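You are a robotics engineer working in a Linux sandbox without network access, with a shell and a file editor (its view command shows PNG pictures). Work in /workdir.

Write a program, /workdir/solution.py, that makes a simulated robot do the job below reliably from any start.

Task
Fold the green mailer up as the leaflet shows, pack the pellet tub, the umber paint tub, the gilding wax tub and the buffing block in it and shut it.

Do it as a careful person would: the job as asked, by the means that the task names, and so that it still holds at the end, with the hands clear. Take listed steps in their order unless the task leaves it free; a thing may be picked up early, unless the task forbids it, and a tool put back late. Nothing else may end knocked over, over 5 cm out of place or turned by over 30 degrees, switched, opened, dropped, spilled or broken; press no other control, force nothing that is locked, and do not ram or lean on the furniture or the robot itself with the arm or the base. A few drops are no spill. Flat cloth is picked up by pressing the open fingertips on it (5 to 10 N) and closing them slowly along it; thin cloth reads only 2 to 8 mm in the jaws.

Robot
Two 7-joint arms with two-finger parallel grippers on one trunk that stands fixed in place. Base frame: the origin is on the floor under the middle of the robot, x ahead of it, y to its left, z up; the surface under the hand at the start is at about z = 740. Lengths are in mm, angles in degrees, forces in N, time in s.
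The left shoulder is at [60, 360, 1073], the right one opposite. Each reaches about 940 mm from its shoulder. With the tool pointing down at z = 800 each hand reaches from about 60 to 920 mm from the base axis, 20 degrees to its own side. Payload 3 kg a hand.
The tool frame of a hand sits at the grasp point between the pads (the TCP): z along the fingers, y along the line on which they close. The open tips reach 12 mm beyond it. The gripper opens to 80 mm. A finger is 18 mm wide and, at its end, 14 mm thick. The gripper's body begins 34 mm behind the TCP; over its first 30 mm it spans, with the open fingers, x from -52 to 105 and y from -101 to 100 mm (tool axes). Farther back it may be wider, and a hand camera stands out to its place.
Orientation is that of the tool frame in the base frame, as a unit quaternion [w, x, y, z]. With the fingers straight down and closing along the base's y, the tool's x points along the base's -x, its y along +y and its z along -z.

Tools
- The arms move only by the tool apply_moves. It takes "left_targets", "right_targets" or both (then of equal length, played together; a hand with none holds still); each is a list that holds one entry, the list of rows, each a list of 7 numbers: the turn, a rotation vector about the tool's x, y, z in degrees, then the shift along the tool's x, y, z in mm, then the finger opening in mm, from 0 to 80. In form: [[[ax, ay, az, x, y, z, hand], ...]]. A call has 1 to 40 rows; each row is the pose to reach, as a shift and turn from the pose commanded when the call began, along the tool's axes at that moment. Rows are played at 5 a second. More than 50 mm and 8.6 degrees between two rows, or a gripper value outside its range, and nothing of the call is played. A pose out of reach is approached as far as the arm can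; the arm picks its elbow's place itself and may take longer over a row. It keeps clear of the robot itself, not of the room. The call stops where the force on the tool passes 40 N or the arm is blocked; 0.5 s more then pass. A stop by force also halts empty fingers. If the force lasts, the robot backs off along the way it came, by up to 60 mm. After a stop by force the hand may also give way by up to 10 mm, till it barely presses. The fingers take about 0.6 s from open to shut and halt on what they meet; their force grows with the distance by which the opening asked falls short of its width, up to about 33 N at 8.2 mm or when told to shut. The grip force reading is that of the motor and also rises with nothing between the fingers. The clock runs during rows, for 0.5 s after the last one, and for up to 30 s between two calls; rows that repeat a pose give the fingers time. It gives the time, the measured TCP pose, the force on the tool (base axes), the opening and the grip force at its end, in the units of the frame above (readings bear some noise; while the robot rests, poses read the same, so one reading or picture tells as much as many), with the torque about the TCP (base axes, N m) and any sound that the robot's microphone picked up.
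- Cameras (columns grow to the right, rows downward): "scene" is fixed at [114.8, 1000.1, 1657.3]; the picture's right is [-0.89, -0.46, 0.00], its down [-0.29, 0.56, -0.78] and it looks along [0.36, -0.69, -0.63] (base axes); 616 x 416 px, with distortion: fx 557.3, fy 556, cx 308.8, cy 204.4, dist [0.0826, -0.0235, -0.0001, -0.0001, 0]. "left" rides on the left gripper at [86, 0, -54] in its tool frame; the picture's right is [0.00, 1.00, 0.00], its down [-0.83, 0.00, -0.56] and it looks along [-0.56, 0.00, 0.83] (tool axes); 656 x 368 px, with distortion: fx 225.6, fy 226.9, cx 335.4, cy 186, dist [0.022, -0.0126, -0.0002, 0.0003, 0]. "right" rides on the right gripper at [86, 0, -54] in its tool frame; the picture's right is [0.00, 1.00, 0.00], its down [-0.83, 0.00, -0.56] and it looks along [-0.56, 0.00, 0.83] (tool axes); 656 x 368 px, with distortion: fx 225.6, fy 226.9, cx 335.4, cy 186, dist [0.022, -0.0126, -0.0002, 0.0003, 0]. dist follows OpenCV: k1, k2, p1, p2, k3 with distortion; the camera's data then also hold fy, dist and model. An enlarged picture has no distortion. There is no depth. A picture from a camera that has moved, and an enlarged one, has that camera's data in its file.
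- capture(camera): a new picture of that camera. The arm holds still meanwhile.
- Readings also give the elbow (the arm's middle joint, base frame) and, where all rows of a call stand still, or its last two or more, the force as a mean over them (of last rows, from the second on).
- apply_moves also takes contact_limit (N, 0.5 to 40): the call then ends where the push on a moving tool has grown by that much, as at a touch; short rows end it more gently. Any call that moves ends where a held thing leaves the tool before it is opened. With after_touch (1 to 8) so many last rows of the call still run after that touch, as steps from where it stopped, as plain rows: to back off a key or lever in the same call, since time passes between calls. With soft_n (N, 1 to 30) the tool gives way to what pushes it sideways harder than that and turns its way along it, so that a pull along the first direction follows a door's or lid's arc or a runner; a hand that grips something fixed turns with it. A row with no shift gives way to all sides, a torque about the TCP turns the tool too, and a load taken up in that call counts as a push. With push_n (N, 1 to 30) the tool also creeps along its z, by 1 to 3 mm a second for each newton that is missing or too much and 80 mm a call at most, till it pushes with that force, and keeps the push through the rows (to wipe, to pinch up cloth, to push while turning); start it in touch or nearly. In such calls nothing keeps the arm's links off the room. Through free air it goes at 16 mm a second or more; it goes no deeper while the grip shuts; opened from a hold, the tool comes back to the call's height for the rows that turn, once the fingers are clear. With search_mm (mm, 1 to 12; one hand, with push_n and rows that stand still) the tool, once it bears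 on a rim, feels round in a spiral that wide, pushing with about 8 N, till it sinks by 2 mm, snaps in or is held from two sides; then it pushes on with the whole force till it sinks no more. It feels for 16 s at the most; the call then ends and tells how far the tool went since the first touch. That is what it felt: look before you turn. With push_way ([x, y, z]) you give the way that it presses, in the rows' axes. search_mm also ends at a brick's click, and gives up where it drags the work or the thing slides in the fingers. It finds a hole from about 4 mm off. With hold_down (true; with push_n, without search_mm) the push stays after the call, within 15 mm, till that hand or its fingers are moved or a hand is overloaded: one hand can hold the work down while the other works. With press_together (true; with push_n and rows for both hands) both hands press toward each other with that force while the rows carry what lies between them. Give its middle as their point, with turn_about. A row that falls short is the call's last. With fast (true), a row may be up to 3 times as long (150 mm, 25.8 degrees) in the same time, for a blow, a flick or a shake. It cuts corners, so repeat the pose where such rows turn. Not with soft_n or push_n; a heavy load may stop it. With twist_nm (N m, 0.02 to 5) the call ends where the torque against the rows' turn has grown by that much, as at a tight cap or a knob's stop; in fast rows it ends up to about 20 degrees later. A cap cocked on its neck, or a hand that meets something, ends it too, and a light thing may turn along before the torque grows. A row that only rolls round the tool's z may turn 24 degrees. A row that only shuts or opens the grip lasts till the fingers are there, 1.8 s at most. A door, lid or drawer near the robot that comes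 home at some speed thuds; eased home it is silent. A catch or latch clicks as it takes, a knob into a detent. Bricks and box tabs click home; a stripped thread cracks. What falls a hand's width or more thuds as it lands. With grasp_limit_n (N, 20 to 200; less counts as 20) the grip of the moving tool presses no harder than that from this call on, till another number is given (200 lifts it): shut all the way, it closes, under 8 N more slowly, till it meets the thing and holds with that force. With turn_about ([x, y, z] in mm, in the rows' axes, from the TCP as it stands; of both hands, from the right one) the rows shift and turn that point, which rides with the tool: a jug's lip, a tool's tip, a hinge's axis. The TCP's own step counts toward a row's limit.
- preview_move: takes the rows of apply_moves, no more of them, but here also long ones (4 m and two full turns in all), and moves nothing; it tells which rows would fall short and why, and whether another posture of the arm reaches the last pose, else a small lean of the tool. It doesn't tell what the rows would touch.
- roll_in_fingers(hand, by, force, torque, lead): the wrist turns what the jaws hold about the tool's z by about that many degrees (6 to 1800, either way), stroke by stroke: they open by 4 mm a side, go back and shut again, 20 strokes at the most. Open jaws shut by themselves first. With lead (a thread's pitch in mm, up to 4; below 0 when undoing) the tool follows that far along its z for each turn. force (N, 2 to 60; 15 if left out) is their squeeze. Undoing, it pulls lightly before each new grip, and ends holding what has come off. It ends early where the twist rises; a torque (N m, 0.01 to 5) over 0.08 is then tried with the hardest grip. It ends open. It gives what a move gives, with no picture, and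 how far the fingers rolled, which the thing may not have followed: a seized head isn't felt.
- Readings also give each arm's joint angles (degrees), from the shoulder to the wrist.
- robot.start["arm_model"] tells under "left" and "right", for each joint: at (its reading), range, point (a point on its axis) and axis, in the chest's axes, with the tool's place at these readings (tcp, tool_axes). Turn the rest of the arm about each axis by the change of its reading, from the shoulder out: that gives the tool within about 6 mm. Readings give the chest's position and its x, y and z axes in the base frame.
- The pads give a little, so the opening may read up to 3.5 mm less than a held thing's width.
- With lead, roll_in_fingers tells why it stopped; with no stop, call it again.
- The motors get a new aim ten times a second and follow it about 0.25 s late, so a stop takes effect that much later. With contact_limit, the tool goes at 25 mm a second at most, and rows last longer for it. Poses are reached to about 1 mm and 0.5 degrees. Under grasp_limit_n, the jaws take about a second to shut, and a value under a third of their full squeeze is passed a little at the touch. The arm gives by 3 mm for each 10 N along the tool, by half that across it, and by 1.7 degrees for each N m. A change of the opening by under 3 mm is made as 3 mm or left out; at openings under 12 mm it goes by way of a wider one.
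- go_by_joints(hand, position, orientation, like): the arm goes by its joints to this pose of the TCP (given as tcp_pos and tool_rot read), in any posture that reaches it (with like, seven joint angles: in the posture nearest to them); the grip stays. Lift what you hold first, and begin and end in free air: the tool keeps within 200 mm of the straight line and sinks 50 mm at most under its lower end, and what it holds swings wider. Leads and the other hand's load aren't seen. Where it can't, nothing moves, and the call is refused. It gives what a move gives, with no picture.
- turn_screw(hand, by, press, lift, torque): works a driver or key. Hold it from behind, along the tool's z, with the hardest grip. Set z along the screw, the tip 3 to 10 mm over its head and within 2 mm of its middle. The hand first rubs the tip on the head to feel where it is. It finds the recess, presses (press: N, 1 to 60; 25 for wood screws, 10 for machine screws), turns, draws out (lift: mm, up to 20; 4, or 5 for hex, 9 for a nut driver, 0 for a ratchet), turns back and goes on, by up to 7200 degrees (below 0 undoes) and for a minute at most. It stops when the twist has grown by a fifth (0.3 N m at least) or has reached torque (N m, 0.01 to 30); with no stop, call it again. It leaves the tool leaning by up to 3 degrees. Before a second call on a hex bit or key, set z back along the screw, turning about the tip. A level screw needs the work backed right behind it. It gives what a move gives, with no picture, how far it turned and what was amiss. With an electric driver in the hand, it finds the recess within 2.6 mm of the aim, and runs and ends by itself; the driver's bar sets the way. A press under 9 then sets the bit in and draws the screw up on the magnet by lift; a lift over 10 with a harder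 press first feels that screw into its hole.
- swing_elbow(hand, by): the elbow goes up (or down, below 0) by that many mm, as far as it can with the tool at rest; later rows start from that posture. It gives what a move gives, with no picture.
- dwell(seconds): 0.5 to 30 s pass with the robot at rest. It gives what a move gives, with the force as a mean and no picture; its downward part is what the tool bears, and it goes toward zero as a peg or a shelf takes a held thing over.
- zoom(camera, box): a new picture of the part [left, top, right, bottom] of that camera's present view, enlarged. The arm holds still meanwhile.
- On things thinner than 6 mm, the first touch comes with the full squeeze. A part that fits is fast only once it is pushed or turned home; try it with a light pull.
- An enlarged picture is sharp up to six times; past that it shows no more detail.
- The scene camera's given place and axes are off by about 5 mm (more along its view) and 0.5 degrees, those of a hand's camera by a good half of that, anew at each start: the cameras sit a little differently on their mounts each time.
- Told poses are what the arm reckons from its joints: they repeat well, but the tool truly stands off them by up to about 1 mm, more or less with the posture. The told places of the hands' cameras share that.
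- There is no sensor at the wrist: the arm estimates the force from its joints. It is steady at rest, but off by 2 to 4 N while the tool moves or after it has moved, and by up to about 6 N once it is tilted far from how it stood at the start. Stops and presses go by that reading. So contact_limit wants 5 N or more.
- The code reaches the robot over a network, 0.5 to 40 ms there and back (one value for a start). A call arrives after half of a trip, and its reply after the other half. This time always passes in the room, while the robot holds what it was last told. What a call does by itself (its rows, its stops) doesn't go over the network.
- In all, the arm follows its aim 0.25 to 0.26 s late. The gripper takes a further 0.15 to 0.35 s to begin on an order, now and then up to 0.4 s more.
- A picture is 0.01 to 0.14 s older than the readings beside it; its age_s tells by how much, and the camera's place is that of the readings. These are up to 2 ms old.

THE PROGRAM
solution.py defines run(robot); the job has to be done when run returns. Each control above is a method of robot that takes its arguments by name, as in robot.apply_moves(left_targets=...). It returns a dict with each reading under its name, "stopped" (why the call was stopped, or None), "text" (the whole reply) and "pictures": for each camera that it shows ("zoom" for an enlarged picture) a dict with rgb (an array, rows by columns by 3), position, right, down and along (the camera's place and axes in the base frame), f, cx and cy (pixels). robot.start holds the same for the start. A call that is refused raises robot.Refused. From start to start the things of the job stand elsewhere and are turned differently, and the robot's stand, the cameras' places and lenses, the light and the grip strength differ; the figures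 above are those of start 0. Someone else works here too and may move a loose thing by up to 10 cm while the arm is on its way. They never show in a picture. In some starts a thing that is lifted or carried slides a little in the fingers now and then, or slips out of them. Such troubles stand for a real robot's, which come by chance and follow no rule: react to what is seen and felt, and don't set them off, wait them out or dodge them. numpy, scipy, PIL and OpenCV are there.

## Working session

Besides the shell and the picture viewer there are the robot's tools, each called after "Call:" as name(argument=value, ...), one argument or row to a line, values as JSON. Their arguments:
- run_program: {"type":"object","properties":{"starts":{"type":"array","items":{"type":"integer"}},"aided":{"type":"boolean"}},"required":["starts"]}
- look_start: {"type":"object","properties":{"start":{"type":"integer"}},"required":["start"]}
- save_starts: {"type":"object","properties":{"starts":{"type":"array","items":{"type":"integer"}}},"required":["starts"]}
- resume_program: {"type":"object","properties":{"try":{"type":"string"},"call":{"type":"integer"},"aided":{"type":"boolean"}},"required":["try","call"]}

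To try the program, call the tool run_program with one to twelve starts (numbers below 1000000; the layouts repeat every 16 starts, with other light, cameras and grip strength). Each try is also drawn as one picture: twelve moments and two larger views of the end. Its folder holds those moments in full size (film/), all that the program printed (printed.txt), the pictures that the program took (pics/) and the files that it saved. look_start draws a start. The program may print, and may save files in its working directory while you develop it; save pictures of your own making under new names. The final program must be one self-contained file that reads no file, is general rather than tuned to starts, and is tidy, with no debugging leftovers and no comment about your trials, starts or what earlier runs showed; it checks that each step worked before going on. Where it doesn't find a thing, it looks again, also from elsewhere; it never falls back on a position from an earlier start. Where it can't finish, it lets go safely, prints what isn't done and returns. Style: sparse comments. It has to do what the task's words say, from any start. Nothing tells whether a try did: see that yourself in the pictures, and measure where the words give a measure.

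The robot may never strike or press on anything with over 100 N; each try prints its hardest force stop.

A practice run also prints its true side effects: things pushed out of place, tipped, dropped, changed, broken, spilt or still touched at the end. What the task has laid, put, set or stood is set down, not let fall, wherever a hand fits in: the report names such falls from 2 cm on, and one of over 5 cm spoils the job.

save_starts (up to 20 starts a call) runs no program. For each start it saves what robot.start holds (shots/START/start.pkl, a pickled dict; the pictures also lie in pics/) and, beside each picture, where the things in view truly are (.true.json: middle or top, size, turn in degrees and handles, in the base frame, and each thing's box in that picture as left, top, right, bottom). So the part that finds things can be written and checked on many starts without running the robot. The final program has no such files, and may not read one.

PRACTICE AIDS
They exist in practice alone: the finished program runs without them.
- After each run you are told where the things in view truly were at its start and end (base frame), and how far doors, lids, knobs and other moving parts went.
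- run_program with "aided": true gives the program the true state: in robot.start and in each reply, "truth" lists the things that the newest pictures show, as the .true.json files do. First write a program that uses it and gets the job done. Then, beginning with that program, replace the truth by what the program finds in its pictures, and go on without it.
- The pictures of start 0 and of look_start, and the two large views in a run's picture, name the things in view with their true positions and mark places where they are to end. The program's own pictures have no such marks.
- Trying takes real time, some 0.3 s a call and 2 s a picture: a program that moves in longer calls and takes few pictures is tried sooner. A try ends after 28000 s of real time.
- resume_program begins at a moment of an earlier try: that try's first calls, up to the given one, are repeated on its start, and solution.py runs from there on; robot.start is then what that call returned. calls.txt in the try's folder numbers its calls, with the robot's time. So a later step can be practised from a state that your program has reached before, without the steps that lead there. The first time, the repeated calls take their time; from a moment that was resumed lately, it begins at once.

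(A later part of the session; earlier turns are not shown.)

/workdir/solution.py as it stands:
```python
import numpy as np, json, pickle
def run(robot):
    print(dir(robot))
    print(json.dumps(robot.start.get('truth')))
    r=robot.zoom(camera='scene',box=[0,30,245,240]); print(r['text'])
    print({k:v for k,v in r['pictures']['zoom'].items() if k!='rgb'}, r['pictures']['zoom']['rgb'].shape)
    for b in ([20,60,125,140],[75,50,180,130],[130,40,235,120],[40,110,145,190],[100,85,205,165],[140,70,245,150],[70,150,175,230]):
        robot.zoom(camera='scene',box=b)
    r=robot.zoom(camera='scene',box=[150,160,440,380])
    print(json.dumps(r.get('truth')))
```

Call:
run_program(
  starts=[9],
  aided=true,
)

```text
start 9: the program ran to its end; ended at 0 s after 9 calls; force stops 0; side effects: none; picture: runs/002_start9/film.png
truly, at the start (base frame, mm): green mailer middle [548.0, 164.0, 750.0], turned -89.0 degrees; pellet tub middle [699.0, 447.0, 764.0], turned -168.0 degrees; green mailer inside top [552.0, 164.0, 752.0], turned -89.0 degrees; umber paint tub middle [690.0, -82.0, 762.0], turned 137.0 degrees; gilding wax tub middle [480.0, -99.0, 760.0], turned 167.0 degrees; buffing block middle [696.0, -161.0, 760.0], turned -86.0 degrees; green mailer left outer wall middle [545.0, 291.0, 750.0], turned to 0.0 degrees (shut 90.0, open 0.0); green mailer left front ear middle [458.0, 283.0, 750.0], turned to -0.0 degrees (shut 90.0, open 0.0); green mailer left wall top middle [544.0, 324.0, 750.0], turned to -0.0 degrees (shut 90.0, open 0.0); green mailer left inner wall middle [543.0, 355.0, 750.0], turned to -0.0 degrees (shut 90.0, open 0.0); green mailer front wall middle [460.0, 162.0, 750.0], turned to 0.0 degrees (shut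 90.0, open 0.0); green mailer left back ear middle [632.0, 287.0, 750.0], turned to 0.0 degrees (shut 90.0, open 0.0); green mailer right inner wall middle [552.0, -28.0, 750.0], turned to -0.0 degrees (shut 90.0, open 0.0); green mailer back wall middle [636.0, 166.0, 750.0], turned to -0.0 degrees (shut 90.0, open 0.0); packing board middle [639.0, 166.0, 744.0], turned -89.0 degrees; green mailer right wall top middle [551.0, 4.0, 750.0], turned to -0.0 degrees (shut 90.0, open 0.0)
truly, at the end (base frame, mm): green mailer middle [548.0, 164.0, 750.0], turned -89.0 degrees; pellet tub middle [699.0, 447.0, 764.0], turned -168.0 degrees; green mailer inside top [552.0, 164.0, 752.0], turned -89.0 degrees; umber paint tub middle [690.0, -82.0, 762.0], turned 137.0 degrees; gilding wax tub middle [480.0, -99.0, 760.0], turned 167.0 degrees; buffing block middle [696.0, -161.0, 760.0], turned -86.0 degrees; green mailer left outer wall middle [545.0, 291.0, 750.0], turned to 0.0 degrees (shut 90.0, open 0.0); green mailer left front ear middle [458.0, 283.0, 750.0], turned to -0.0 degrees (shut 90.0, open 0.0); green mailer left wall top middle [544.0, 324.0, 750.0], turned to -0.0 degrees (shut 90.0, open 0.0); green mailer left inner wall middle [543.0, 355.0, 750.0], turned to -0.0 degrees (shut 90.0, open 0.0); green mailer front wall middle [460.0, 162.0, 750.0], turned to 0.0 degrees (shut 90.0, open 0.0); green mailer left back ear middle [632.0, 287.0, 750.0], turned to 0.0 degrees (shut 90.0, open 0.0); green mailer right inner wall middle [552.0, -28.0, 750.0], turned to -0.0 degrees (shut 90.0, open 0.0); green mailer back wall middle [636.0, 166.0, 750.0], turned to -0.0 degrees (shut 90.0, open 0.0); packing board middle [639.0, 166.0, 744.0], turned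 -89.0 degrees; green mailer right wall top middle [551.0, 4.0, 750.0], turned to -0.0 degrees (shut 90.0, open 0.0)
truly, parts that move: green mailer left outer wall turns from 90 (shut) to 0 (open) degrees: 0 at the start, 0 to 0 on the way, 0 at the end; green mailer left front ear turns from 90 (shut) to 0 (open) degrees: -0 at the start, -0 to -0 on the way, -0 at the end; green mailer left wall top turns from 90 (shut) to 0 (open) degrees: -0 at the start, -0 to -0 on the way, -0 at the end; green mailer left inner wall turns from 90 (shut) to 0 (open) degrees: -0 at the start, -0 to -0 on the way, -0 at the end; green mailer front wall turns from 90 (shut) to 0 (open) degrees: 0 at the start, 0 to 0 on the way, 0 at the end; green mailer left back ear turns from 90 (shut) to 0 (open) degrees: 0 at the start, 0 to 0 on the way, 0 at the end; green mailer right inner wall turns from 90 (shut) to 0 (open) degrees: -0 at the start, -0 to -0 on the way, -0 at the end; green mailer back wall turns from 90 (shut) to 0 (open) degrees: -0 at the start, -0 to -0 on the way, -0 at the end
en mailer inside", "top": [552.0, 164.0, 752.0], "size": [152.0, 91.0], "yaw": -89.0}, {"name": "umber paint tub", "centre": [690.0, -82.0, 762.0], "size": [37.0, 37.0, 26.0], "yaw": 137.0, "tilt": 0, "foot_top_z": [749.0, 775.0]}, {"name": "gilding wax tub", "centre": [480.0, -99.0, 760.0], "size": [37.0, 37.0, 22.0], "yaw": 167.0, "tilt": 0, "foot_top_z": [749.0, 771.0]}, {"name": "buffing block", "centre": [696.0, -161.0, 760.0], "size": [70.0, 36.0, 22.0], "yaw": -86.0, "tilt": 0, "foot_top_z": [749.0, 771.0]}, {"name": "green mailer left outer wall", "centre": [545.0, 291.0, 750.0], "moves": "turns", "axis": [1.0, 0.02, 0.0], "pivot": [545.0, 262.0, 750.0], "now": 0.0, "shut_open":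 [90.0, 0.0]}, {"name": "green mailer left front ear", "centre": [458.0, 283.0, 750.0], "handles": [[462.0, 304.0, 750.0]], "moves": "turns", "axis": [1.0, 0.02, 0.0], "pivot": [457.0, 257.0, 750.0], "now": -0.0, "shut_open": [90.0, 0.0]}, {"name": "green mailer left wall top", "centre": [544.0, 324.0, 750.0], "moves": "turns", "axis": [1.0, 0.02, 0.0], "pivot": [544.0, 320.0, 750.0], "now": -0.0, "shut_open": [90.0, 0.0]}, {"name": "green mailer left inner wall", "centre": [543.0, 355.0, 750.0], "handles": [[543.0, 376.0, 750.0]], "moves": "turns", "axis": [1.0, 0.02, 0.0], "pivot": [544.0, 327.0, 750.0], "now": -0.0, "shut_open": [90.0, 0.0]}, {"name": "green mailer front wall", "centre": [460.0, 162.0, 750.0], "moves": "turns", "axis": [-0.02, 1.0, 0.0], "pivot": [489.0, 163.0, 750.0], "now": 0.0, "shut_open": [90.0, 0.0]}, {"name": "green mailer left back ear", "centre": [632.0, 287.0, 750.0], "handles": [[627.0, 307.0, 750.0]], "moves": "turns", "axis": [1.0, 0.02, 0.0], "pivot": [634.0, 261.0, 750.0], "now": 0.0, "shut_open": [90.0, 0.0]}, {"name": "green mailer right inner wall", "centre": [552.0, -28.0, 750.0], "handles": [[552.0, -49.0, 750.0]], "moves": "turns", "axis": [-1.0, -0.02, 0.0], "pivot": [551.0, 1.0, 750.0], "now": -0.0, "shut_open": [90.0, 0.0]}, {"name": "green mailer back wall", "centre": [636.0, 166.0, 750.0], "moves": "turns", "axis": [0.02, -1.0, 0.0], "pivot": [607.0, 165.0, 750.0], "now": -0.0, "shut_open": [90.0, 0.0]}, {"name": "packing board", "centre": [639.0, 166.0, 744.0], "size": [700.0, 460.0, 9.0], "yaw": -89.0, "tilt": 0, "foot_top_z": [740.0, 749.0]}, {"name": "green mailer right wall top", "centre": [551.0, 4.0, 750.0], "moves": "turns", "axis": [-1.0, -0.02, 0.0], "pivot": [551.0, 8.0, 750.0], "now": -0.0, "shut_open": [90.0, 0.0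]}]
```

```bash
cd /workdir; ls -R runs/002_start9; cut -c1-600 runs/002_start9/printed.txt; cat runs/002_start9/calls.txt
```

```text
runs/002_start9:
calls.txt
film
film.png
pics
printed.txt
solution.py

runs/002_start9/film:
00_0s.png
01_0s.png
02_0s.png
03_0s.png
04_0s.png
05_0s.png
06_0s.png
07_0s.png
08_0s.png
09_0s.png
10_0s.png
11_0s.png

runs/002_start9/pics:
000_left.json
000_left.png
000_right.json
000_right.png
000_scene.json
000_scene.png
001_zoom.json
001_zoom.png
002_zoom.json
002_zoom.png
003_zoom.json
003_zoom.png
004_zoom.json
004_zoom.png
005_zoom.json
005_zoom.png
006_zoom.json
006_zoom.png
007_zoom.json
007_zoom.png
008_zoom.json
008_zoom.png
009_zoom.json
009_zoom.png
['Refused', '__class__', '__copy__', '__deepcopy__', '__delattr__', '__dict__', '__dir__', '__doc__', '__eq__', '__firstlineno__', '__format__', '__ge__', '__getattr__', '__getattribute__', '__getstate__', '__gt__', '__hash__', '__init__', '__init_subclass__', '__le__', '__lt__', '__module__', '__ne__', '__new__', '__reduce__', '__reduce_ex__', '__repr__', '__setattr__', '__sizeof__', '__static_attributes__', '__str__', '__subclasshook__', '__weakref__', '_answer', '_n', 'start']
[{"name": "green mailer", "centre": [548.0, 164.0, 750.0], "size": [196.0, 118.0, 3.0], "yaw": -89.0, "tilt": 0, "foot_top_z": [749.0, 752.0]}, {"name": "pellet tub", "centre": [699.0, 447.0, 764.0], "size": [53.0, 53.0, 30.0], "yaw": -168.0, "tilt": 0, "foot_top_z": [749.0, 779.0]}, {"name": "green mailer inside", "top": [552.0, 164.0, 752.0], "size": [152.0, 91.0], "yaw": -89.0}, {"name": "umber paint tub", "centre": [690.0, -82.0, 762.0], "size": [37.0, 37.0, 26.0], "yaw": 137.0, "tilt": 0, "foot_top_z": [749.0, 775.0]}, {"name": "gilding wax tub", "centre": [480.0, -99.0, 760.0], "size": [
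2.00 times; it has an f, cx and cy of its own
{'position': array([ 214.3,  716.3, 1379. ]), 'right': array([-0.8414, -0.5405,  0.    ]), 'down': array([-0.3406,  0.5303, -0.7764]), 'along': array([ 0.4196, -0.6532, -0.6302]), 'f': 1074.9, 'cx': 622.4, 'cy': 345.8, 'age_s': 0.029} (417, 616, 3)
[{"name": "green mailer", "centre": [548.0, 164.0, 750.0], "size": [196.0, 118.0, 3.0], "yaw": -89.0, "tilt": 0, "foot_top_z": [749.0, 752.0]}, {"name": "pellet tub", "centre": [699.0, 447.0, 764.0], "size": [53.0, 53.0, 30.0], "yaw": -168.0, "tilt": 0, "foot_top_z": [749.0, 779.0]}, {"name": "green mailer inside", "top": [552.0, 164.0, 752.0], "size": [152.0, 91.0], "yaw": -89.0}, {"name": "umber paint tub", "centre": [690.0, -82.0, 762.0], "size": [37.0, 37.0, 26.0], "yaw": 137.0, "tilt": 0, "foot_top_z": [749.0, 775.0]}, {"name": "gilding wax tub", "centre": [480.0, -99.0, 760.0], "size": [
1 0.0 s zoom
2 0.1 s zoom
3 0.1 s zoom
4 0.1 s zoom
5 0.1 s zoom
6 0.2 s zoom
7 0.2 s zoom
8 0.2 s zoom
9 0.2 s zoom
```

```bash
cd /workdir; cat > mont.py <<'E'
import sys, cv2, numpy as np
def mont(files, out, cols=2, w=None):
    ims=[cv2.imread(f) for f in files]
    if w: ims=[cv2.resize(i,(w,int(i.shape[0]*w/i.shape[1])),interpolation=cv2.INTER_AREA) for i in ims]
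    H=max(i.shape[0] for i in ims); W=max(i.shape[1] for i in ims)
    rows=(len(ims)+cols-1)//cols
    o=np.zeros((rows*H,cols*W,3),np.uint8)
    for k,(i,f) in enumerate(zip(ims,files)):
        i=i.copy(); cv2.putText(i,f.split('/')[-1][:-4],(4,14),0,0.5,(0,0,255),1)
        o[k//cols*H:k//cols*H+i.shape[0],k%cols*W:k%cols*W+i.shape[1]]=i
    cv2.imwrite(out,o)
if __name__=='__main__':
    mont(sys.argv[4:],sys.argv[1],int(sys.argv[2]),int(sys.argv[3]) or None)
E
python3 mont.py pics/leaf.png 2 0 runs/002_start9/pics/00[2-9]_zoom.png
```

```text
(no output)
```

View /workdir/pics/leaf.png

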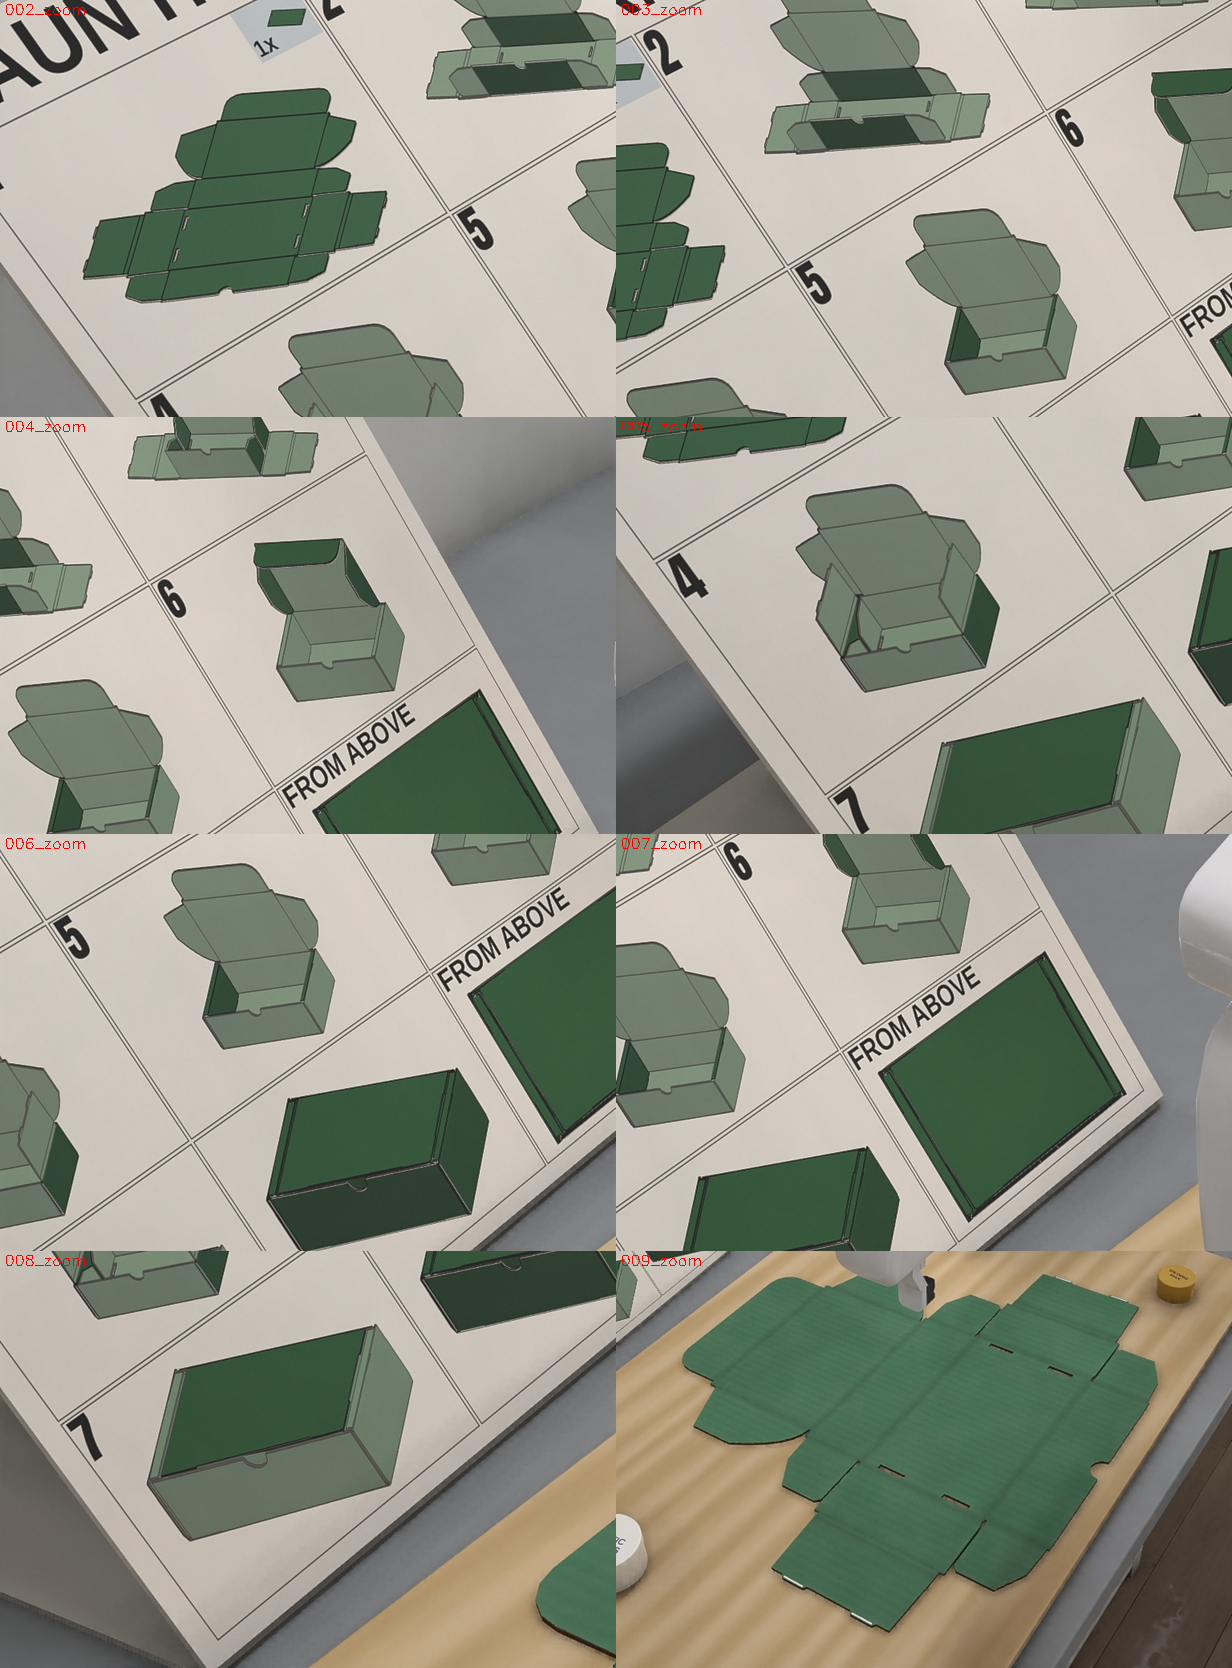

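```bash
cd /workdir; cat > tmp_geo.py <<'E'
import pickle, numpy as np, json, collections
acc=collections.defaultdict(list)
for i in range(16):
    d={}
    for c in ['scene','left','right']:
        for t in json.load(open(f'shots/{i}/pics/000_{c}.true.json'))['things']:
            d[t['name']]=t
    m=d['green mailer']; a=np.radians(m['yaw']+90)
    R=np.array([[np.cos(a),-np.sin(a),0],[np.sin(a),np.cos(a),0],[0,0,1]]); c=np.array(m['centre'])
    for n,t in d.items():
        if n.startswith('green mailer '):
            for k in ['centre','pivot','top']:
                if k in t: acc[n,k].append(R.T@(np.array(t[k])-c))
            if 'handles' in t: acc[n,'h'].append(R.T@(np.array(t['handles'][0])-c))
            if 'axis' in t: acc[n,'ax'].append(R.T@np.array(t['axis']))
            if 'shut_open' in t: acc[n,'so'].append(t['shut_open'])
    for n in ['packing board','dial thermometer','filling funnel']:
        if n in d: print(i,{k:v for k,v in d[n].items() if k!='box'}, m['centre'], m['yaw'])
for k in sorted(acc): print(k,len(acc[k]),np.round(np.mean(acc[k],0),1),np.round(np.std(acc[k],0),1))
E
python3 tmp_geo.py; pip list 2>/dev/null | head -50; which gcc g++ cc
```

```text
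1 {'name': 'packing board', 'centre': [580.0, 191.0, 744.0], 'size': [700.0, 460.0, 9.0], 'yaw': -91.0, 'tilt': 0, 'foot_top_z': [740.0, 749.0]} [489.0, 192.0, 750.0] -91.0
1 {'name': 'dial thermometer', 'centre': [638.0, -355.0, 801.0], 'size': [38.0, 38.0, 97.0], 'yaw': -90.0, 'tilt': 0, 'foot_top_z': [753.0, 850.0]} [489.0, 192.0, 750.0] -91.0
3 {'name': 'packing board', 'centre': [583.0, 139.0, 744.0], 'size': [700.0, 460.0, 9.0], 'yaw': -89.0, 'tilt': 0, 'foot_top_z': [740.0, 749.0]} [491.0, 137.0, 750.0] -89.0
3 {'name': 'dial thermometer', 'centre': [638.0, -405.0, 801.0], 'size': [38.0, 38.0, 97.0], 'yaw': -90.0, 'tilt': 0, 'foot_top_z': [753.0, 850.0]} [491.0, 137.0, 750.0] -89.0
4 {'name': 'packing board', 'centre': [641.0, 73.0, 744.0], 'size': [700.0, 460.0, 9.0], 'yaw': -90.0, 'tilt': 0, 'foot_top_z': [740.0, 749.0]} [530.0, 54.0, 750.0] -85.0
5 {'name': 'packing board', 'centre': [687.0, 20.0, 744.0], 'size': [700.0, 460.0, 9.0], 'yaw': -89.0, 'tilt': 0, 'foot_top_z': [740.0, 749.0]} [683.0, -24.0, 750.0] 37.0
5 {'name': 'dial thermometer', 'centre': [738.0, -505.0, 801.0], 'size': [38.0, 38.0, 97.0], 'yaw': -90.0, 'tilt': 0, 'foot_top_z': [753.0, 850.0]} [683.0, -24.0, 750.0] 37.0
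6 {'name': 'packing board', 'centre': [530.0, -25.0, 744.0], 'size': [700.0, 460.0, 9.0], 'yaw': -90.0, 'tilt': 0, 'foot_top_z': [740.0, 749.0]} [439.0, -25.0, 750.0] -90.0
6 {'name': 'dial thermometer', 'centre': [588.0, -555.0, 801.0], 'size': [38.0, 38.0, 97.0], 'yaw': -90.0, 'tilt': 0, 'foot_top_z': [753.0, 850.0]} [439.0, -25.0, 750.0] -90.0
7 {'name': 'packing board', 'centre': [636.0, 123.0, 744.0], 'size': [700.0, 460.0, 9.0], 'yaw': -91.0, 'tilt': 0, 'foot_top_z': [740.0, 749.0]} [513.0, 140.0, 750.0] -91.0
7 {'name': 'dial thermometer', 'centre': [688.0, -405.0, 801.0], 'size': [38.0, 38.0, 97.0], 'yaw': -90.0, 'tilt': 0, 'foot_top_z': [753.0, 850.0]} [513.0, 140.0, 750.0] -91.0
8 {'name': 'packing board', 'centre': [580.0, 75.0, 744.0], 'size': [700.0, 460.0, 9.0], 'yaw': -90.0, 'tilt': 0, 'foot_top_z': [740.0, 749.0]} [506.0, 107.0, 750.0] -101.0
8 {'name': 'dial thermometer', 'centre': [638.0, -455.0, 801.0], 'size': [38.0, 38.0, 97.0], 'yaw': -90.0, 'tilt': 0, 'foot_top_z': [753.0, 850.0]} [506.0, 107.0, 750.0] -101.0
9 {'name': 'packing board', 'centre': [639.0, 166.0, 744.0], 'size': [700.0, 460.0, 9.0], 'yaw': -89.0, 'tilt': 0, 'foot_top_z': [740.0, 749.0]} [548.0, 164.0, 750.0] -89.0
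10 {'name': 'dial thermometer', 'centre': [688.0, -505.0, 801.0], 'size': [38.0, 38.0, 97.0], 'yaw': -90.0, 'tilt': 0, 'foot_top_z': [753.0, 850.0]} [539.0, 25.0, 750.0] -90.0
11 {'name': 'packing board', 'centre': [676.0, -20.0, 744.0], 'size': [700.0, 460.0, 9.0], 'yaw': -90.0, 'tilt': 0, 'foot_top_z': [740.0, 749.0]} [585.0, -20.0, 750.0] -90.0
11 {'name': 'dial thermometer', 'centre': [738.0, -555.0, 801.0], 'size': [38.0, 38.0, 97.0], 'yaw': -90.0, 'tilt': 0, 'foot_top_z': [753.0, 850.0]} [585.0, -20.0, 750.0] -90.0
12 {'name': 'dial thermometer', 'centre': [738.0, -355.0, 801.0], 'size': [38.0, 38.0, 97.0], 'yaw': -90.0, 'tilt': 0, 'foot_top_z': [753.0, 850.0]} [618.0, 157.0, 750.0] -70.0
12 {'name': 'filling funnel', 'centre': [738.0, -450.0, 808.0], 'size': [50.0, 50.0, 94.0], 'yaw': -90.0, 'tilt': 0, 'foot_top_z': [761.0, 855.0]} [618.0, 157.0, 750.0] -70.0
13 {'name': 'packing board', 'centre': [548.0, 51.0, 744.0], 'size': [700.0, 460.0, 9.0], 'yaw': -90.0, 'tilt': 0, 'foot_top_z': [740.0, 749.0]} [548.0, 7.0, 750.0] 20.0
14 {'name': 'dial thermometer', 'centre': [638.0, -455.0, 801.0], 'size': [38.0, 38.0, 97.0], 'yaw': -90.0, 'tilt': 0, 'foot_top_z': [753.0, 850.0]} [502.0, 77.0, 750.0] -90.0
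14 {'name': 'filling funnel', 'centre': [638.0, -550.0, 808.0], 'size': [50.0, 50.0, 94.0], 'yaw': -90.0, 'tilt': 0, 'foot_top_z': [761.0, 855.0]} [502.0, 77.0, 750.0] -90.0
15 {'name': 'dial thermometer', 'centre': [638.0, -405.0, 801.0], 'size': [38.0, 38.0, 97.0], 'yaw': -90.0, 'tilt': 0, 'foot_top_z': [753.0, 850.0]} [477.0, 193.0, 750.0] -93.0
('green mailer back wall', 'ax') 12 [ 0. -1.  0.] [0. 0. 0.]
('green mailer back wall', 'centre') 12 [88.2 -0.   0. ] [0.2 0.5 0. ]
('green mailer back wall', 'pivot') 12 [58.9 -0.   0. ] [0.2 0.4 0. ]
('green mailer back wall', 'so') 12 [90.  0.] [0. 0.]
('green mailer front wall', 'ax') 8 [-0.  1.  0.] [0. 0. 0.]
('green mailer front wall', 'centre') 8 [-88.   -0.1   0. ] [0.1 0.5 0. ]
('green mailer front wall', 'pivot') 8 [-59.1   0.    0. ] [0.2 0.2 0. ]
('green mailer front wall', 'so') 8 [90.  0.] [0. 0.]
('green mailer inside', 'top') 16 [ 4.1 -0.1  2. ] [0.1 0.3 0. ]
('green mailer left back ear', 'ax') 13 [1. 0. 0.] [0. 0. 0.]
('green mailer left back ear', 'centre') 13 [ 86.5 121.    0. ] [0.7 0.6 0. ]
('green mailer left back ear', 'h') 13 [ 82.5 142.    0. ] [0.7 0.5 0. ]
('green mailer left back ear', 'pivot') 13 [88.6 95.   0. ] [0.5 0.4 0. ]
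('green mailer left back ear', 'so') 13 [90.  0.] [0. 0.]
('green mailer left front ear', 'ax') 12 [1. 0. 0.] [0. 0. 0.]
('green mailer left front ear', 'centre') 12 [-87.  121.1   0. ] [0.3 0.6 0. ]
('green mailer left front ear', 'h') 12 [-83.  141.6   0. ] [0.5 0.5 0. ]
('green mailer left front ear', 'pivot') 12 [-89.   94.7   0. ] [0.4 0.4 0. ]
('green mailer left front ear', 'so') 12 [90.  0.] [0. 0.]
('green mailer left inner wall', 'ax') 15 [1. 0. 0.] [0. 0. 0.]
('green mailer left inner wall', 'centre') 15 [ -0.3 191.7   0. ] [0.9 0.4 0. ]
('green mailer left inner wall', 'h') 15 [-2.000e-01  2.124e+02  0.000e+00] [0.7 0.5 0. ]
('green mailer left inner wall', 'pivot') 15 [ -0.2 163.    0. ] [0.7 0.2 0. ]
('green mailer left inner wall', 'so') 15 [90.  0.] [0. 0.]
('green mailer left lid wing', 'ax') 13 [1. 0. 0.] [0. 0. 0.]
('green mailer left lid wing', 'centre') 13 [175.6 108.4   0. ] [0.5 0.6 0. ]
('green mailer left lid wing', 'h') 13 [188.2 128.1   0. ] [0.4 0.7 0. ]
('green mailer left lid wing', 'pivot') 13 [172.6  87.1   0. ] [0.5 0.7 0. ]
('green mailer left lid wing', 'so') 13 [90.  0.] [0. 0.]
('green mailer left outer wall', 'ax') 14 [1. 0. 0.] [0. 0. 0.]
('green mailer left outer wall', 'centre') 14 [ -0.2 127.5   0. ] [0.6 0.4 0. ]
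('green mailer left outer wall', 'pivot') 14 [-0.1 98.3  0. ] [0.6 0.4 0. ]
('green mailer left outer wall', 'so') 14 [90.  0.] [0. 0.]
('green mailer left wall top', 'ax') 14 [1. 0. 0.] [0. 0. 0.]
('green mailer left wall top', 'centre') 14 [ -0.2 159.9   0. ] [0.7 0.3 0. ]
('green mailer left wall top', 'pivot') 14 [ -0.2 156.2   0. ] [0.6 0.4 0. ]
('green mailer left wall top', 'so') 14 [90.  0.] [0. 0.]
('green mailer lid', 'ax') 5 [-0. -1.  0.] [0. 0. 0.]
('green mailer lid', 'centre') 5 [ 1.744e+02 -1.000e-01  0.000e+00] [0.4 0.7 0. ]
('green mailer lid', 'pivot') 5 [117.1  -0.2   0. ] [0.1 0.8 0. ]
('green mailer lid', 'so') 5 [90.  0.] [0. 0.]
('green mailer right back ear', 'ax') 5 [-1.  0.  0.] [0. 0. 0.]
('green mailer right back ear', 'centre') 5 [  86.9 -121.     0. ] [0.2 0.3 0. ]
('green mailer right back ear', 'h') 5 [  82.9 -141.9    0. ] [0.4 0.1 0. ]
('green mailer right back ear', 'pivot') 5 [ 89. -95.   0.] [0.1 0.3 0. ]
('green mailer right back ear', 'so') 5 [90.  0.] [0. 0.]
('green mailer right front ear', 'ax') 3 [-1.  0.  0.] [0. 0. 0.]
('green mailer right front ear', 'centre') 3 [ -86.5 -121.1    0. ] [0.7 0.7 0. ]
('green mailer right front ear', 'h') 3 [ -82.4 -141.7    0. ] [0.6 0.5 0. ]
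('green mailer right front ear', 'pivot') 3 [-88.2 -94.8   0. ] [0.3 0.3 0. ]
('green mailer right front ear', 'so') 3 [90.  0.] [0. 0.]
('green mailer right inner wall', 'ax') 8 [-1.  0.  0.] [0. 0. 0.]
('green mailer right inner wall', 'centre') 8 [ 1.000e-01 -1.917e+02  0.000e+00] [0.7 0.4 0. ]
('green mailer right inner wall', 'h') 8 [   0.  -212.6    0. ] [0.7 0.4 0. ]
('green mailer right inner wall', 'pivot') 8 [ 1.000e-01 -1.631e+02  0.000e+00] [0.7 0.3 0. ]
('green mailer right inner wall', 'so') 8 [90.  0.] [0. 0.]
('green mailer right lid wing', 'ax') 2 [-1.  0.  0.] [0. 0. 0.]
('green mailer right lid wing', 'centre') 2 [ 175.9 -108.2    0. ] [0.1 0.6 0. ]
('green mailer right lid wing', 'h') 2 [ 188.1 -128.1    0. ] [0.6 0.3 0. ]
('green mailer right lid wing', 'pivot') 2 [173.2 -86.7   0. ] [0.4 0.3 0. ]
('green mailer right lid wing', 'so') 2 [90.  0.] [0. 0.]
('green mailer right outer wall', 'ax') 3 [-1.  0.  0.] [0. 0. 0.]
('green mailer right outer wall', 'centre') 3 [   0.4 -127.6    0. ] [0.4 0.4 0. ]
('green mailer right outer wall', 'pivot') 3 [  0.5 -98.    0. ] [0.4 0.  0. ]
('green mailer right outer wall', 'so') 3 [90.  0.] [0. 0.]
('green mailer right wall top', 'ax') 7 [-1. -0.  0.] [0. 0. 0.]
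('green mailer right wall top', 'centre') 7 [   0.2 -159.9    0. ] [0.7 0.2 0. ]
('green mailer right wall top', 'pivot') 7 [ 1.000e-01 -1.563e+02  0.000e+00] [0.7 0.3 0. ]
('green mailer right wall top', 'so') 7 [90.  0.] [0. 0.]
('green mailer tuck flap', 'ax') 3 [-0. -1.  0.] [0. 0. 0.]
('green mailer tuck flap', 'centre') 3 [257.4  -0.5   0. ] [0.6 0.7 0. ]
('green mailer tuck flap', 'h') 3 [274.8  -0.8   0. ] [0.2 0.9 0. ]
('green mailer tuck flap', 'pivot') 3 [231.4  -0.5   0. ] [0.3 0.5 0. ]
('green mailer tuck flap', 'so') 3 [90.  0.] [0. 0.]which: no gcc in (/usr/local/sbin:/usr/local/bin:/usr/sbin:/usr/bin:/sbin:/bin)
which: no g++ in (/usr/local/sbin:/usr/local/bin:/usr/sbin:/usr/bin:/sbin:/bin)
which: no cc in (/usr/local/sbin:/usr/local/bin:/usr/sbin:/usr/bin:/sbin:/bin)
```

View /workdir/runs/002_start9/film.png

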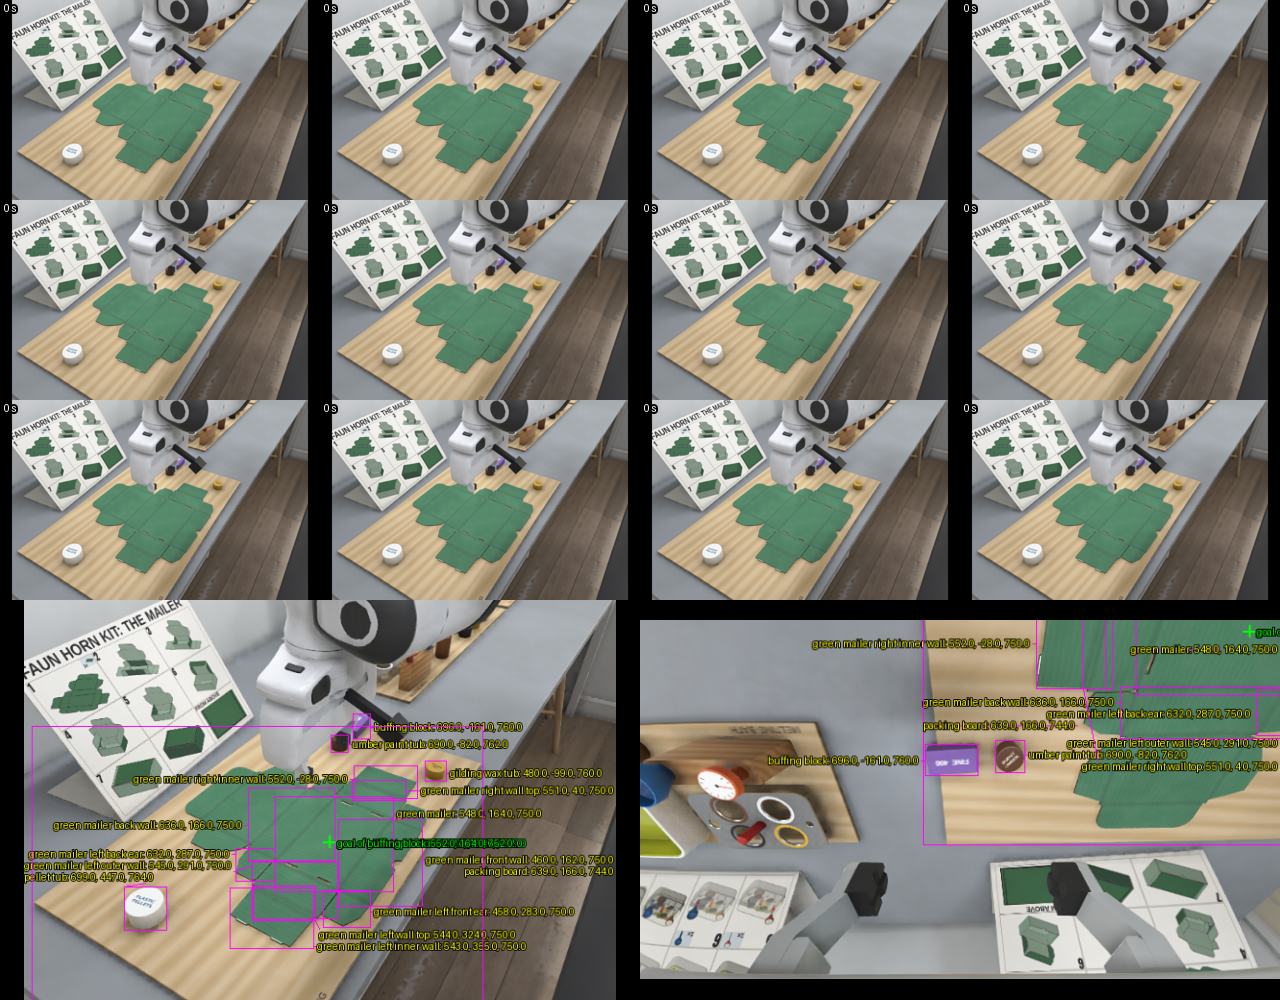

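```bash
mkdir -p /workdir/dev; cd /workdir; cat > dev/lib0.py <<'E'
import json, pickle, time
import numpy as np, cv2
from scipy.spatial.transform import Rotation as Rot, Slerp

def unit(v):
    v=np.asarray(v,float); return v/np.linalg.norm(v)
def pose(p,R):
    T=np.eye(4); T[:3,:3]=R; T[:3,3]=p; return T
def frame(z,x):
    z=unit(z); x=unit(np.asarray(x,float)-z*np.dot(x,z)); return np.column_stack([x,np.cross(z,x),z])
def rot(axis,deg): return Rot.from_rotvec(unit(axis)*np.radians(deg)).as_matrix()
DOWN=frame([0,0,-1],[-1,0,0])
def read_pose(r,h):
    w,x,y,z=r[h+'_tool_rot']; return pose(r[h+'_tcp_pos'],Rot.from_quat([x,y,z,w]).as_matrix())
def blend(A,B,t):
    rv=Rot.from_matrix(A[:3,:3].T@B[:3,:3]).as_rotvec()
    return pose(A[:3,3]*(1-t)+B[:3,3]*t,A[:3,:3]@Rot.from_rotvec(rv*t).as_matrix())
def gap(A,B):
    return np.linalg.norm(A[:3,3]-B[:3,3]),np.degrees(Rot.from_matrix(A[:3,:3].T@B[:3,:3]).magnitude())

class Bot:
    def __init__(s,robot):
        s.r=robot; s.last=robot.start
        s.cmd={h:read_pose(robot.start,h) for h in ('left','right')}
        s.grip={h:float(np.clip(robot.start[h+'_grip_width'],0,80)) for h in s.cmd}
        for h in s.grip:
            if s.grip[h]<1.5: s.grip[h]=0.0
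    def pose(s,h): return read_pose(s.last,h)
    def force(s,h): return np.array(s.last[h+'_contact_force'])
    def rows(s,h,seq):
        inv=np.linalg.inv(s.cmd[h]); out=[]
        for T,g in seq:
            D=inv@T
            out.append([float(v) for v in (*np.degrees(Rot.from_matrix(D[:3,:3]).as_rotvec()),*D[:3,3],g)])
        return out
    def go(s,left=None,right=None,step=40.,turn=8.,quiet=False,**kw):
        plan={}
        for h,p in (('left',left),('right',right)):
            if p is None: continue
            if not isinstance(p,list): p=[p]
            g=s.grip[h]; q=[]
            for w in p:
                if isinstance(w,tuple): T,g=w
                else: T=w
                q.append((s.cmd[h] if T is None else T,g))
            plan[h]=q
        n=max(len(q) for q in plan.values())
        for q in plan.values(): q+= [q[-1]]*(n-len(q))
        seq={h:[] for h in plan}; prev={h:(s.cmd[h],s.grip[h]) for h in plan}
        for i in range(n):
            k=1
            for h in plan:
                d,a=gap(prev[h][0],plan[h][i][0]); k=max(k,int(np.ceil(d/step-1e-6)),int(np.ceil(a/turn-1e-6)))
            for h in plan:
                for j in range(1,k+1):
                    seq[h].append((blend(prev[h][0],plan[h][i][0],j/k),plan[h][i][1]))
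                prev[h]=plan[h][i]
        N=len(next(iter(seq.values())))
        for a in range(0,N,40):
            args={h+'_targets':[s.rows(h,seq[h][a:a+40])] for h in seq}
            s.last=r=s.r.apply_moves(**args,**kw)
            for h in seq: s.cmd[h],s.grip[h]=seq[h][a:a+40][-1]
            if r['stopped'] or 'push_n' in kw or 'soft_n' in kw:
                for h in seq: s.cmd[h]=s.pose(h)
            if not quiet:
                for h in seq:
                    d,an=gap(s.cmd[h],s.pose(h))
                    print(f"t{r['time_s']:.1f} {h[0]} p{np.round(s.pose(h)[:3,3],1)} err {d:.1f}/{an:.1f} F{s.force(h)} w{r[h+'_grip_width']}",r['stopped'] or '')
            if r['stopped']: return r
        return r
    def shot(s,cam,box=None):
        r=s.r.capture(camera=cam) if box is None else s.r.zoom(camera=cam,box=[int(v) for v in box])
        s.truth=r.get('truth')
        return r['pictures'][cam if box is None else 'zoom']

def project(pic,P):
    P=np.atleast_2d(np.asarray(P,float))-pic['position']
    x,y,z=P@pic['right'],P@pic['down'],P@pic['along']
    x,y=x/z,y/z
    if 'dist' in pic:
        k1,k2,p1,p2,k3=pic['dist']; r2=x*x+y*y; k=1+k1*r2+k2*r2**2+k3*r2**3
        x,y=x*k+2*p1*x*y+p2*(r2+2*x*x),y*k+p1*(r2+2*y*y)+2*p2*x*y
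    return np.column_stack([pic['f']*x+pic['cx'],pic.get('fy',pic['f'])*y+pic['cy']])
E
cat > mk.sh <<'E'
#!/bin/bash
cd /workdir; cat "$@" > solution.py; python3 -m py_compile solution.py
E
chmod +x mk.sh
cat > dev/e1.py <<'E'

def run(robot):
    b=Bot(robot)
    t0=time.time()
    c=np.array([548,164,752.])
    Rc=DOWN@rot([0,1,0],34)
    print(Rc@np.array([-.56,0,.83]))
    def cam_at(p,R): return pose(np.array(p)-R@np.array([86,0,-54.]),R)
    r=b.go(left=(cam_at(c+[80,0,330],Rc),80),right=pose([500,-250,1050],DOWN))
    print(r['text'],r.keys(),r['pictures'].keys())
    b.shot('left')
    for bx in ([170,0,490,180],[170,95,490,275],[170,188,490,368]): b.shot('left',bx)
    for dx,dy in [(-50,110),(-50,-110),(190,0)]:
        b.go(left=cam_at(c+[dx,dy,200],Rc)); b.shot('left',[150,80,520,290])
    # look at the right hand with the left camera
    RL=frame([0,-1,0],[0,0,1])
    RL=RL@rot([0,1,0],34)
    b.go(left=cam_at([520,300,1000],DOWN))
    b.go(left=cam_at([520,280,1000],RL),right=(pose([520,-120,950],DOWN),80))
    b.shot('left',[240,125,430,245])
    b.go(right=(pose([520,-120,950],rot([0,0,1],90)@DOWN),80))
    b.shot('left',[240,125,430,245])
    b.shot('left',[295,185,375,235])
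    b.go(right=[(None,0)]*5)
    b.shot('left',[295,185,375,235])
    b.shot('right')
    print(b.last['text'])
E
./mk.sh dev/lib0.py dev/e1.py
```

```text
(no output)
```

Call:
run_program(
  starts=[9],
  aided=true,
)

```text
start 9: the program ran to its end; ended at 20 s after 20 calls; force stops 0; side effects: none; picture: runs/003_start9/film.png
truly, at the start (base frame, mm): green mailer middle [548.0, 164.0, 750.0], turned -89.0 degrees; pellet tub middle [699.0, 447.0, 764.0], turned -168.0 degrees; green mailer inside top [552.0, 164.0, 752.0], turned -89.0 degrees; umber paint tub middle [690.0, -82.0, 762.0], turned 137.0 degrees; gilding wax tub middle [480.0, -99.0, 760.0], turned 167.0 degrees; buffing block middle [696.0, -161.0, 760.0], turned -86.0 degrees; green mailer left outer wall middle [545.0, 291.0, 750.0], turned to 0.0 degrees (shut 90.0, open 0.0); green mailer left front ear middle [458.0, 283.0, 750.0], turned to -0.0 degrees (shut 90.0, open 0.0); green mailer left wall top middle [544.0, 324.0, 750.0], turned to -0.0 degrees (shut 90.0, open 0.0); green mailer left inner wall middle [543.0, 355.0, 750.0], turned to -0.0 degrees (shut 90.0, open 0.0); green mailer front wall middle [460.0, 162.0, 750.0], turned to 0.0 degrees (shut 90.0, open 0.0); green mailer left back ear middle [632.0, 287.0, 750.0], turned to 0.0 degrees (shut 90.0, open 0.0); green mailer right inner wall middle [552.0, -28.0, 750.0], turned to -0.0 degrees (shut 90.0, open 0.0); green mailer back wall middle [636.0, 166.0, 750.0], turned to -0.0 degrees (shut 90.0, open 0.0); packing board middle [639.0, 166.0, 744.0], turned -89.0 degrees; green mailer right wall top middle [551.0, 4.0, 750.0], turned to -0.0 degrees (shut 90.0, open 0.0)
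truly, at the end (base frame, mm): green mailer middle [548.0, 164.0, 750.0], turned -89.0 degrees; pellet tub middle [699.0, 447.0, 764.0], turned -168.0 degrees; green mailer inside top [552.0, 164.0, 752.0], turned -89.0 degrees; umber paint tub middle [690.0, -82.0, 762.0], turned 137.0 degrees; gilding wax tub middle [480.0, -99.0, 760.0], turned 167.0 degrees; buffing block middle [696.0, -161.0, 760.0], turned -86.0 degrees; green mailer front wall middle [460.0, 162.0, 750.0], turned to 0.0 degrees (shut 90.0, open 0.0); green mailer right inner wall middle [552.0, -28.0, 750.0], turned to -0.0 degrees (shut 90.0, open 0.0); green mailer right wall top middle [551.0, 4.0, 750.0], turned to -0.0 degrees (shut 90.0, open 0.0); green mailer right front ear middle [463.0, 41.0, 750.0], turned to -0.0 degrees (shut 90.0, open 0.0); green mailer left front ear middle [458.0, 283.0, 750.0], turned to -0.0 degrees (shut 90.0, open 0.0); green mailer right outer wall middle [550.0, 36.0, 750.0], turned to 0.0 degrees (shut 90.0, open 0.0); green mailer left outer wall middle [545.0, 291.0, 750.0], turned to 0.0 degrees (shut 90.0, open 0.0); green mailer back wall middle [636.0, 166.0, 750.0], turned to -0.0 degrees (shut 90.0, open 0.0); green mailer right back ear middle [637.0, 45.0, 750.0], turned to 0.0 degrees (shut 90.0, open 0.0); green mailer left wall top middle [544.0, 324.0, 750.0], turned to -0.0 degrees (shut 90.0, open 0.0)
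truly, parts that move: green mailer left outer wall turns from 90 (shut) to 0 (open) degrees: 0 at the start, 0 to 0 on the way, 0 at the end; green mailer left front ear turns from 90 (shut) to 0 (open) degrees: -0 at the start, -0 to -0 on the way, -0 at the end; green mailer left wall top turns from 90 (shut) to 0 (open) degrees: -0 at the start, -0 to -0 on the way, -0 at the end; green mailer left inner wall turns from 90 (shut) to 0 (open) degrees: -0 at the start, -0 to -0 on the way, -0 at the end; green mailer front wall turns from 90 (shut) to 0 (open) degrees: 0 at the start, 0 to 0 on the way, 0 at the end; green mailer left back ear turns from 90 (shut) to 0 (open) degrees: 0 at the start, 0 to 0 on the way, 0 at the end; green mailer right inner wall turns from 90 (shut) to 0 (open) degrees: -0 at the start, -0 to -0 on the way, -0 at the end; green mailer back wall turns from 90 (shut) to 0 (open) degrees: -0 at the start, -0 to -0 on the way, -0 at the end
10.5, 46.1, 7.3, 59.9, 4.3, 106.7, 17.2]
left_elbow: [337.8, 298.0, 1233.0]
right_tcp_pos: [499.6, -249.8, 1050.1]
right_tool_rot: [0.0, 0.0, 1.0, 0.0]
right_contact_force: [-0.6, -1.9, 0.9]
right_torque: [0.18, -0.09, -0.18]
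right_grip_width: 80.0
right_grip_force: 0.1
right_joint angles: [11.8, -14.7, 2.1, 138.1, 0.7, 56.6, 13.5]
right_elbow: [59.1, -357.0, 1399.8]
left joints allow a turn about the tool's z of: [240.0, -110.0]
right joints allow a turn about the tool's z of: [110.0, -230.0]
chest position: [-0.1, 0.1, 1073.0]
chest axes: [[1.0, -0.0002, 0.0001], [0.0002, 1.0, 0.0], [-0.0001, 0.0, 1.0]] dict_keys(['stopped', 'text', 'time_s', 'left_tcp_pos', 'left_tool_rot', 'left_contact_force', 'left_torque', 'left_grip_width', 'left_grip_force', 'left_joint angles', 'left_elbow', 'right_tcp_pos', 'right_tool_rot', 'right_contact_force', 'right_torque', 'right_grip_width', 'right_grip_force', 'right_joint angles', 'right_elbow', "left joints allow a turn about the tool's z of", "right joints allow a turn about the tool's z of", 'chest position', 'chest axes', 'truth', 'pictures']) dict_keys([])
t3.8 l p[538.7 274.  859.8] err 0.8/0.1 F[ 1.  -1.9  0.2] w80.0 
t5.5 l p[538.9  53.4 859.2] err 0.6/0.2 F[ 0.2  0.4 -1.2] w80.0 
t7.4 l p[704.  130.3 858.8] err 82.3/0.2 F[ 1.9 -0.6  0.5] w80.0 
t10.3 l p[530.8 267.  946. ] err 82.1/0.3 F[-0.2 -1.   0.4] w80.0 
t14.4 l p[444.9 153.4 958.6] err 82.3/0.3 F[ 2.8 -1.   1.4] w80.0 
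t14.4 r p[ 519.6 -119.9  949.9] err 0.4/0.0 F[-0.7 -0.3 -1.8] w80.0 
t17.4 r p[ 519.9 -120.   950.1] err 0.1/0.1 F[-1.   1.6  1. ] w80.0 
t19.9 r p[ 520.  -120.2  950. ] err 0.2/0.1 F[-1.   1.7  1.1] w0.0 
time_s: 19.9
left_tcp_pos: [445.2, 153.8, 958.8]
left_tool_rot: [0.626, 0.332, -0.331, 0.624]
left_contact_force: [2.7, -1.3, 1.1]
left_mean force: [2.71, -1.45, 1.2]
left_torque: [-0.05, -0.33, -0.12]
left_grip_width: 80.0
left_grip_force: 0.0
left_joint angles: [-14.8, 35.2, 11.9, 138.8, 88.6, 117.6, 8.1]
left_elbow: [303.9, 407.1, 1283.8]
right_tcp_pos: [520.0, -120.2, 950.0]
right_tool_rot: [0.001, 0.708, -0.707, 0.0]
right_contact_force: [-1.0, 1.7, 1.1]
right_mean force: [-0.95, 1.65, 1.1]
right_torque: [-0.28, -0.13, -0.06]
right_grip_width: 0.0
right_grip_force: 22.4
right_joint angles: [13.5, 4.9, 14.1, 132.1, -1.8, 43.3, -61.3]
right_elbow: [158.9, -316.1, 1381.0]
right joints allow a turn about the tool's z of: [180.0, -150.0]
chest position: [-0.0, 0.1, 1073.0]
chest axes: [[1.0, 0.0, 0.0], [0.0, 1.0, 0.0], [0.0, 0.0, 1.0]]
```

```bash
cd /workdir; ls runs/003_start9/pics | grep png | tr '\n' ' '; head -12 runs/003_start9/printed.txt | cut -c1-200; python3 mont.py pics/a.png 2 0 $(ls runs/003_start9/pics/0*.png | grep -v 000_)
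```

```text
000_left.png 000_right.png 000_scene.png 002_left.png 003_zoom.png 004_zoom.png 005_zoom.png 007_zoom.png 010_zoom.png 012_zoom.png 016_zoom.png 018_zoom.png 019_zoom.png 022_zoom.png 023_right.png [ 1.30930750e-04  0.00000000e+00 -1.00124921e+00]
t1.9 l p[669.1 163.7 989.6] err 0.5/0.2 F[ 0.8  1.1 -0.9] w80.0 
t1.9 r p[ 499.6 -249.8 1050.1] err 0.5/0.0 F[-0.6 -1.9  0.9] w80.0 
time_s: 1.9
left_tcp_pos: [669.1, 163.7, 989.6]
left_tool_rot: [-0.291, 0.0, 0.957, 0.001]
left_contact_force: [0.8, 1.1, -0.9]
left_torque: [-0.21, 0.06, 0.01]
left_grip_width: 80.0
left_grip_force: 0.0
left_joint angles: [10.5, 46.1, 7.3, 59.9, 4.3, 106.7, 17.2]
left_elbow: [337.8, 298.0, 1233.0]
```

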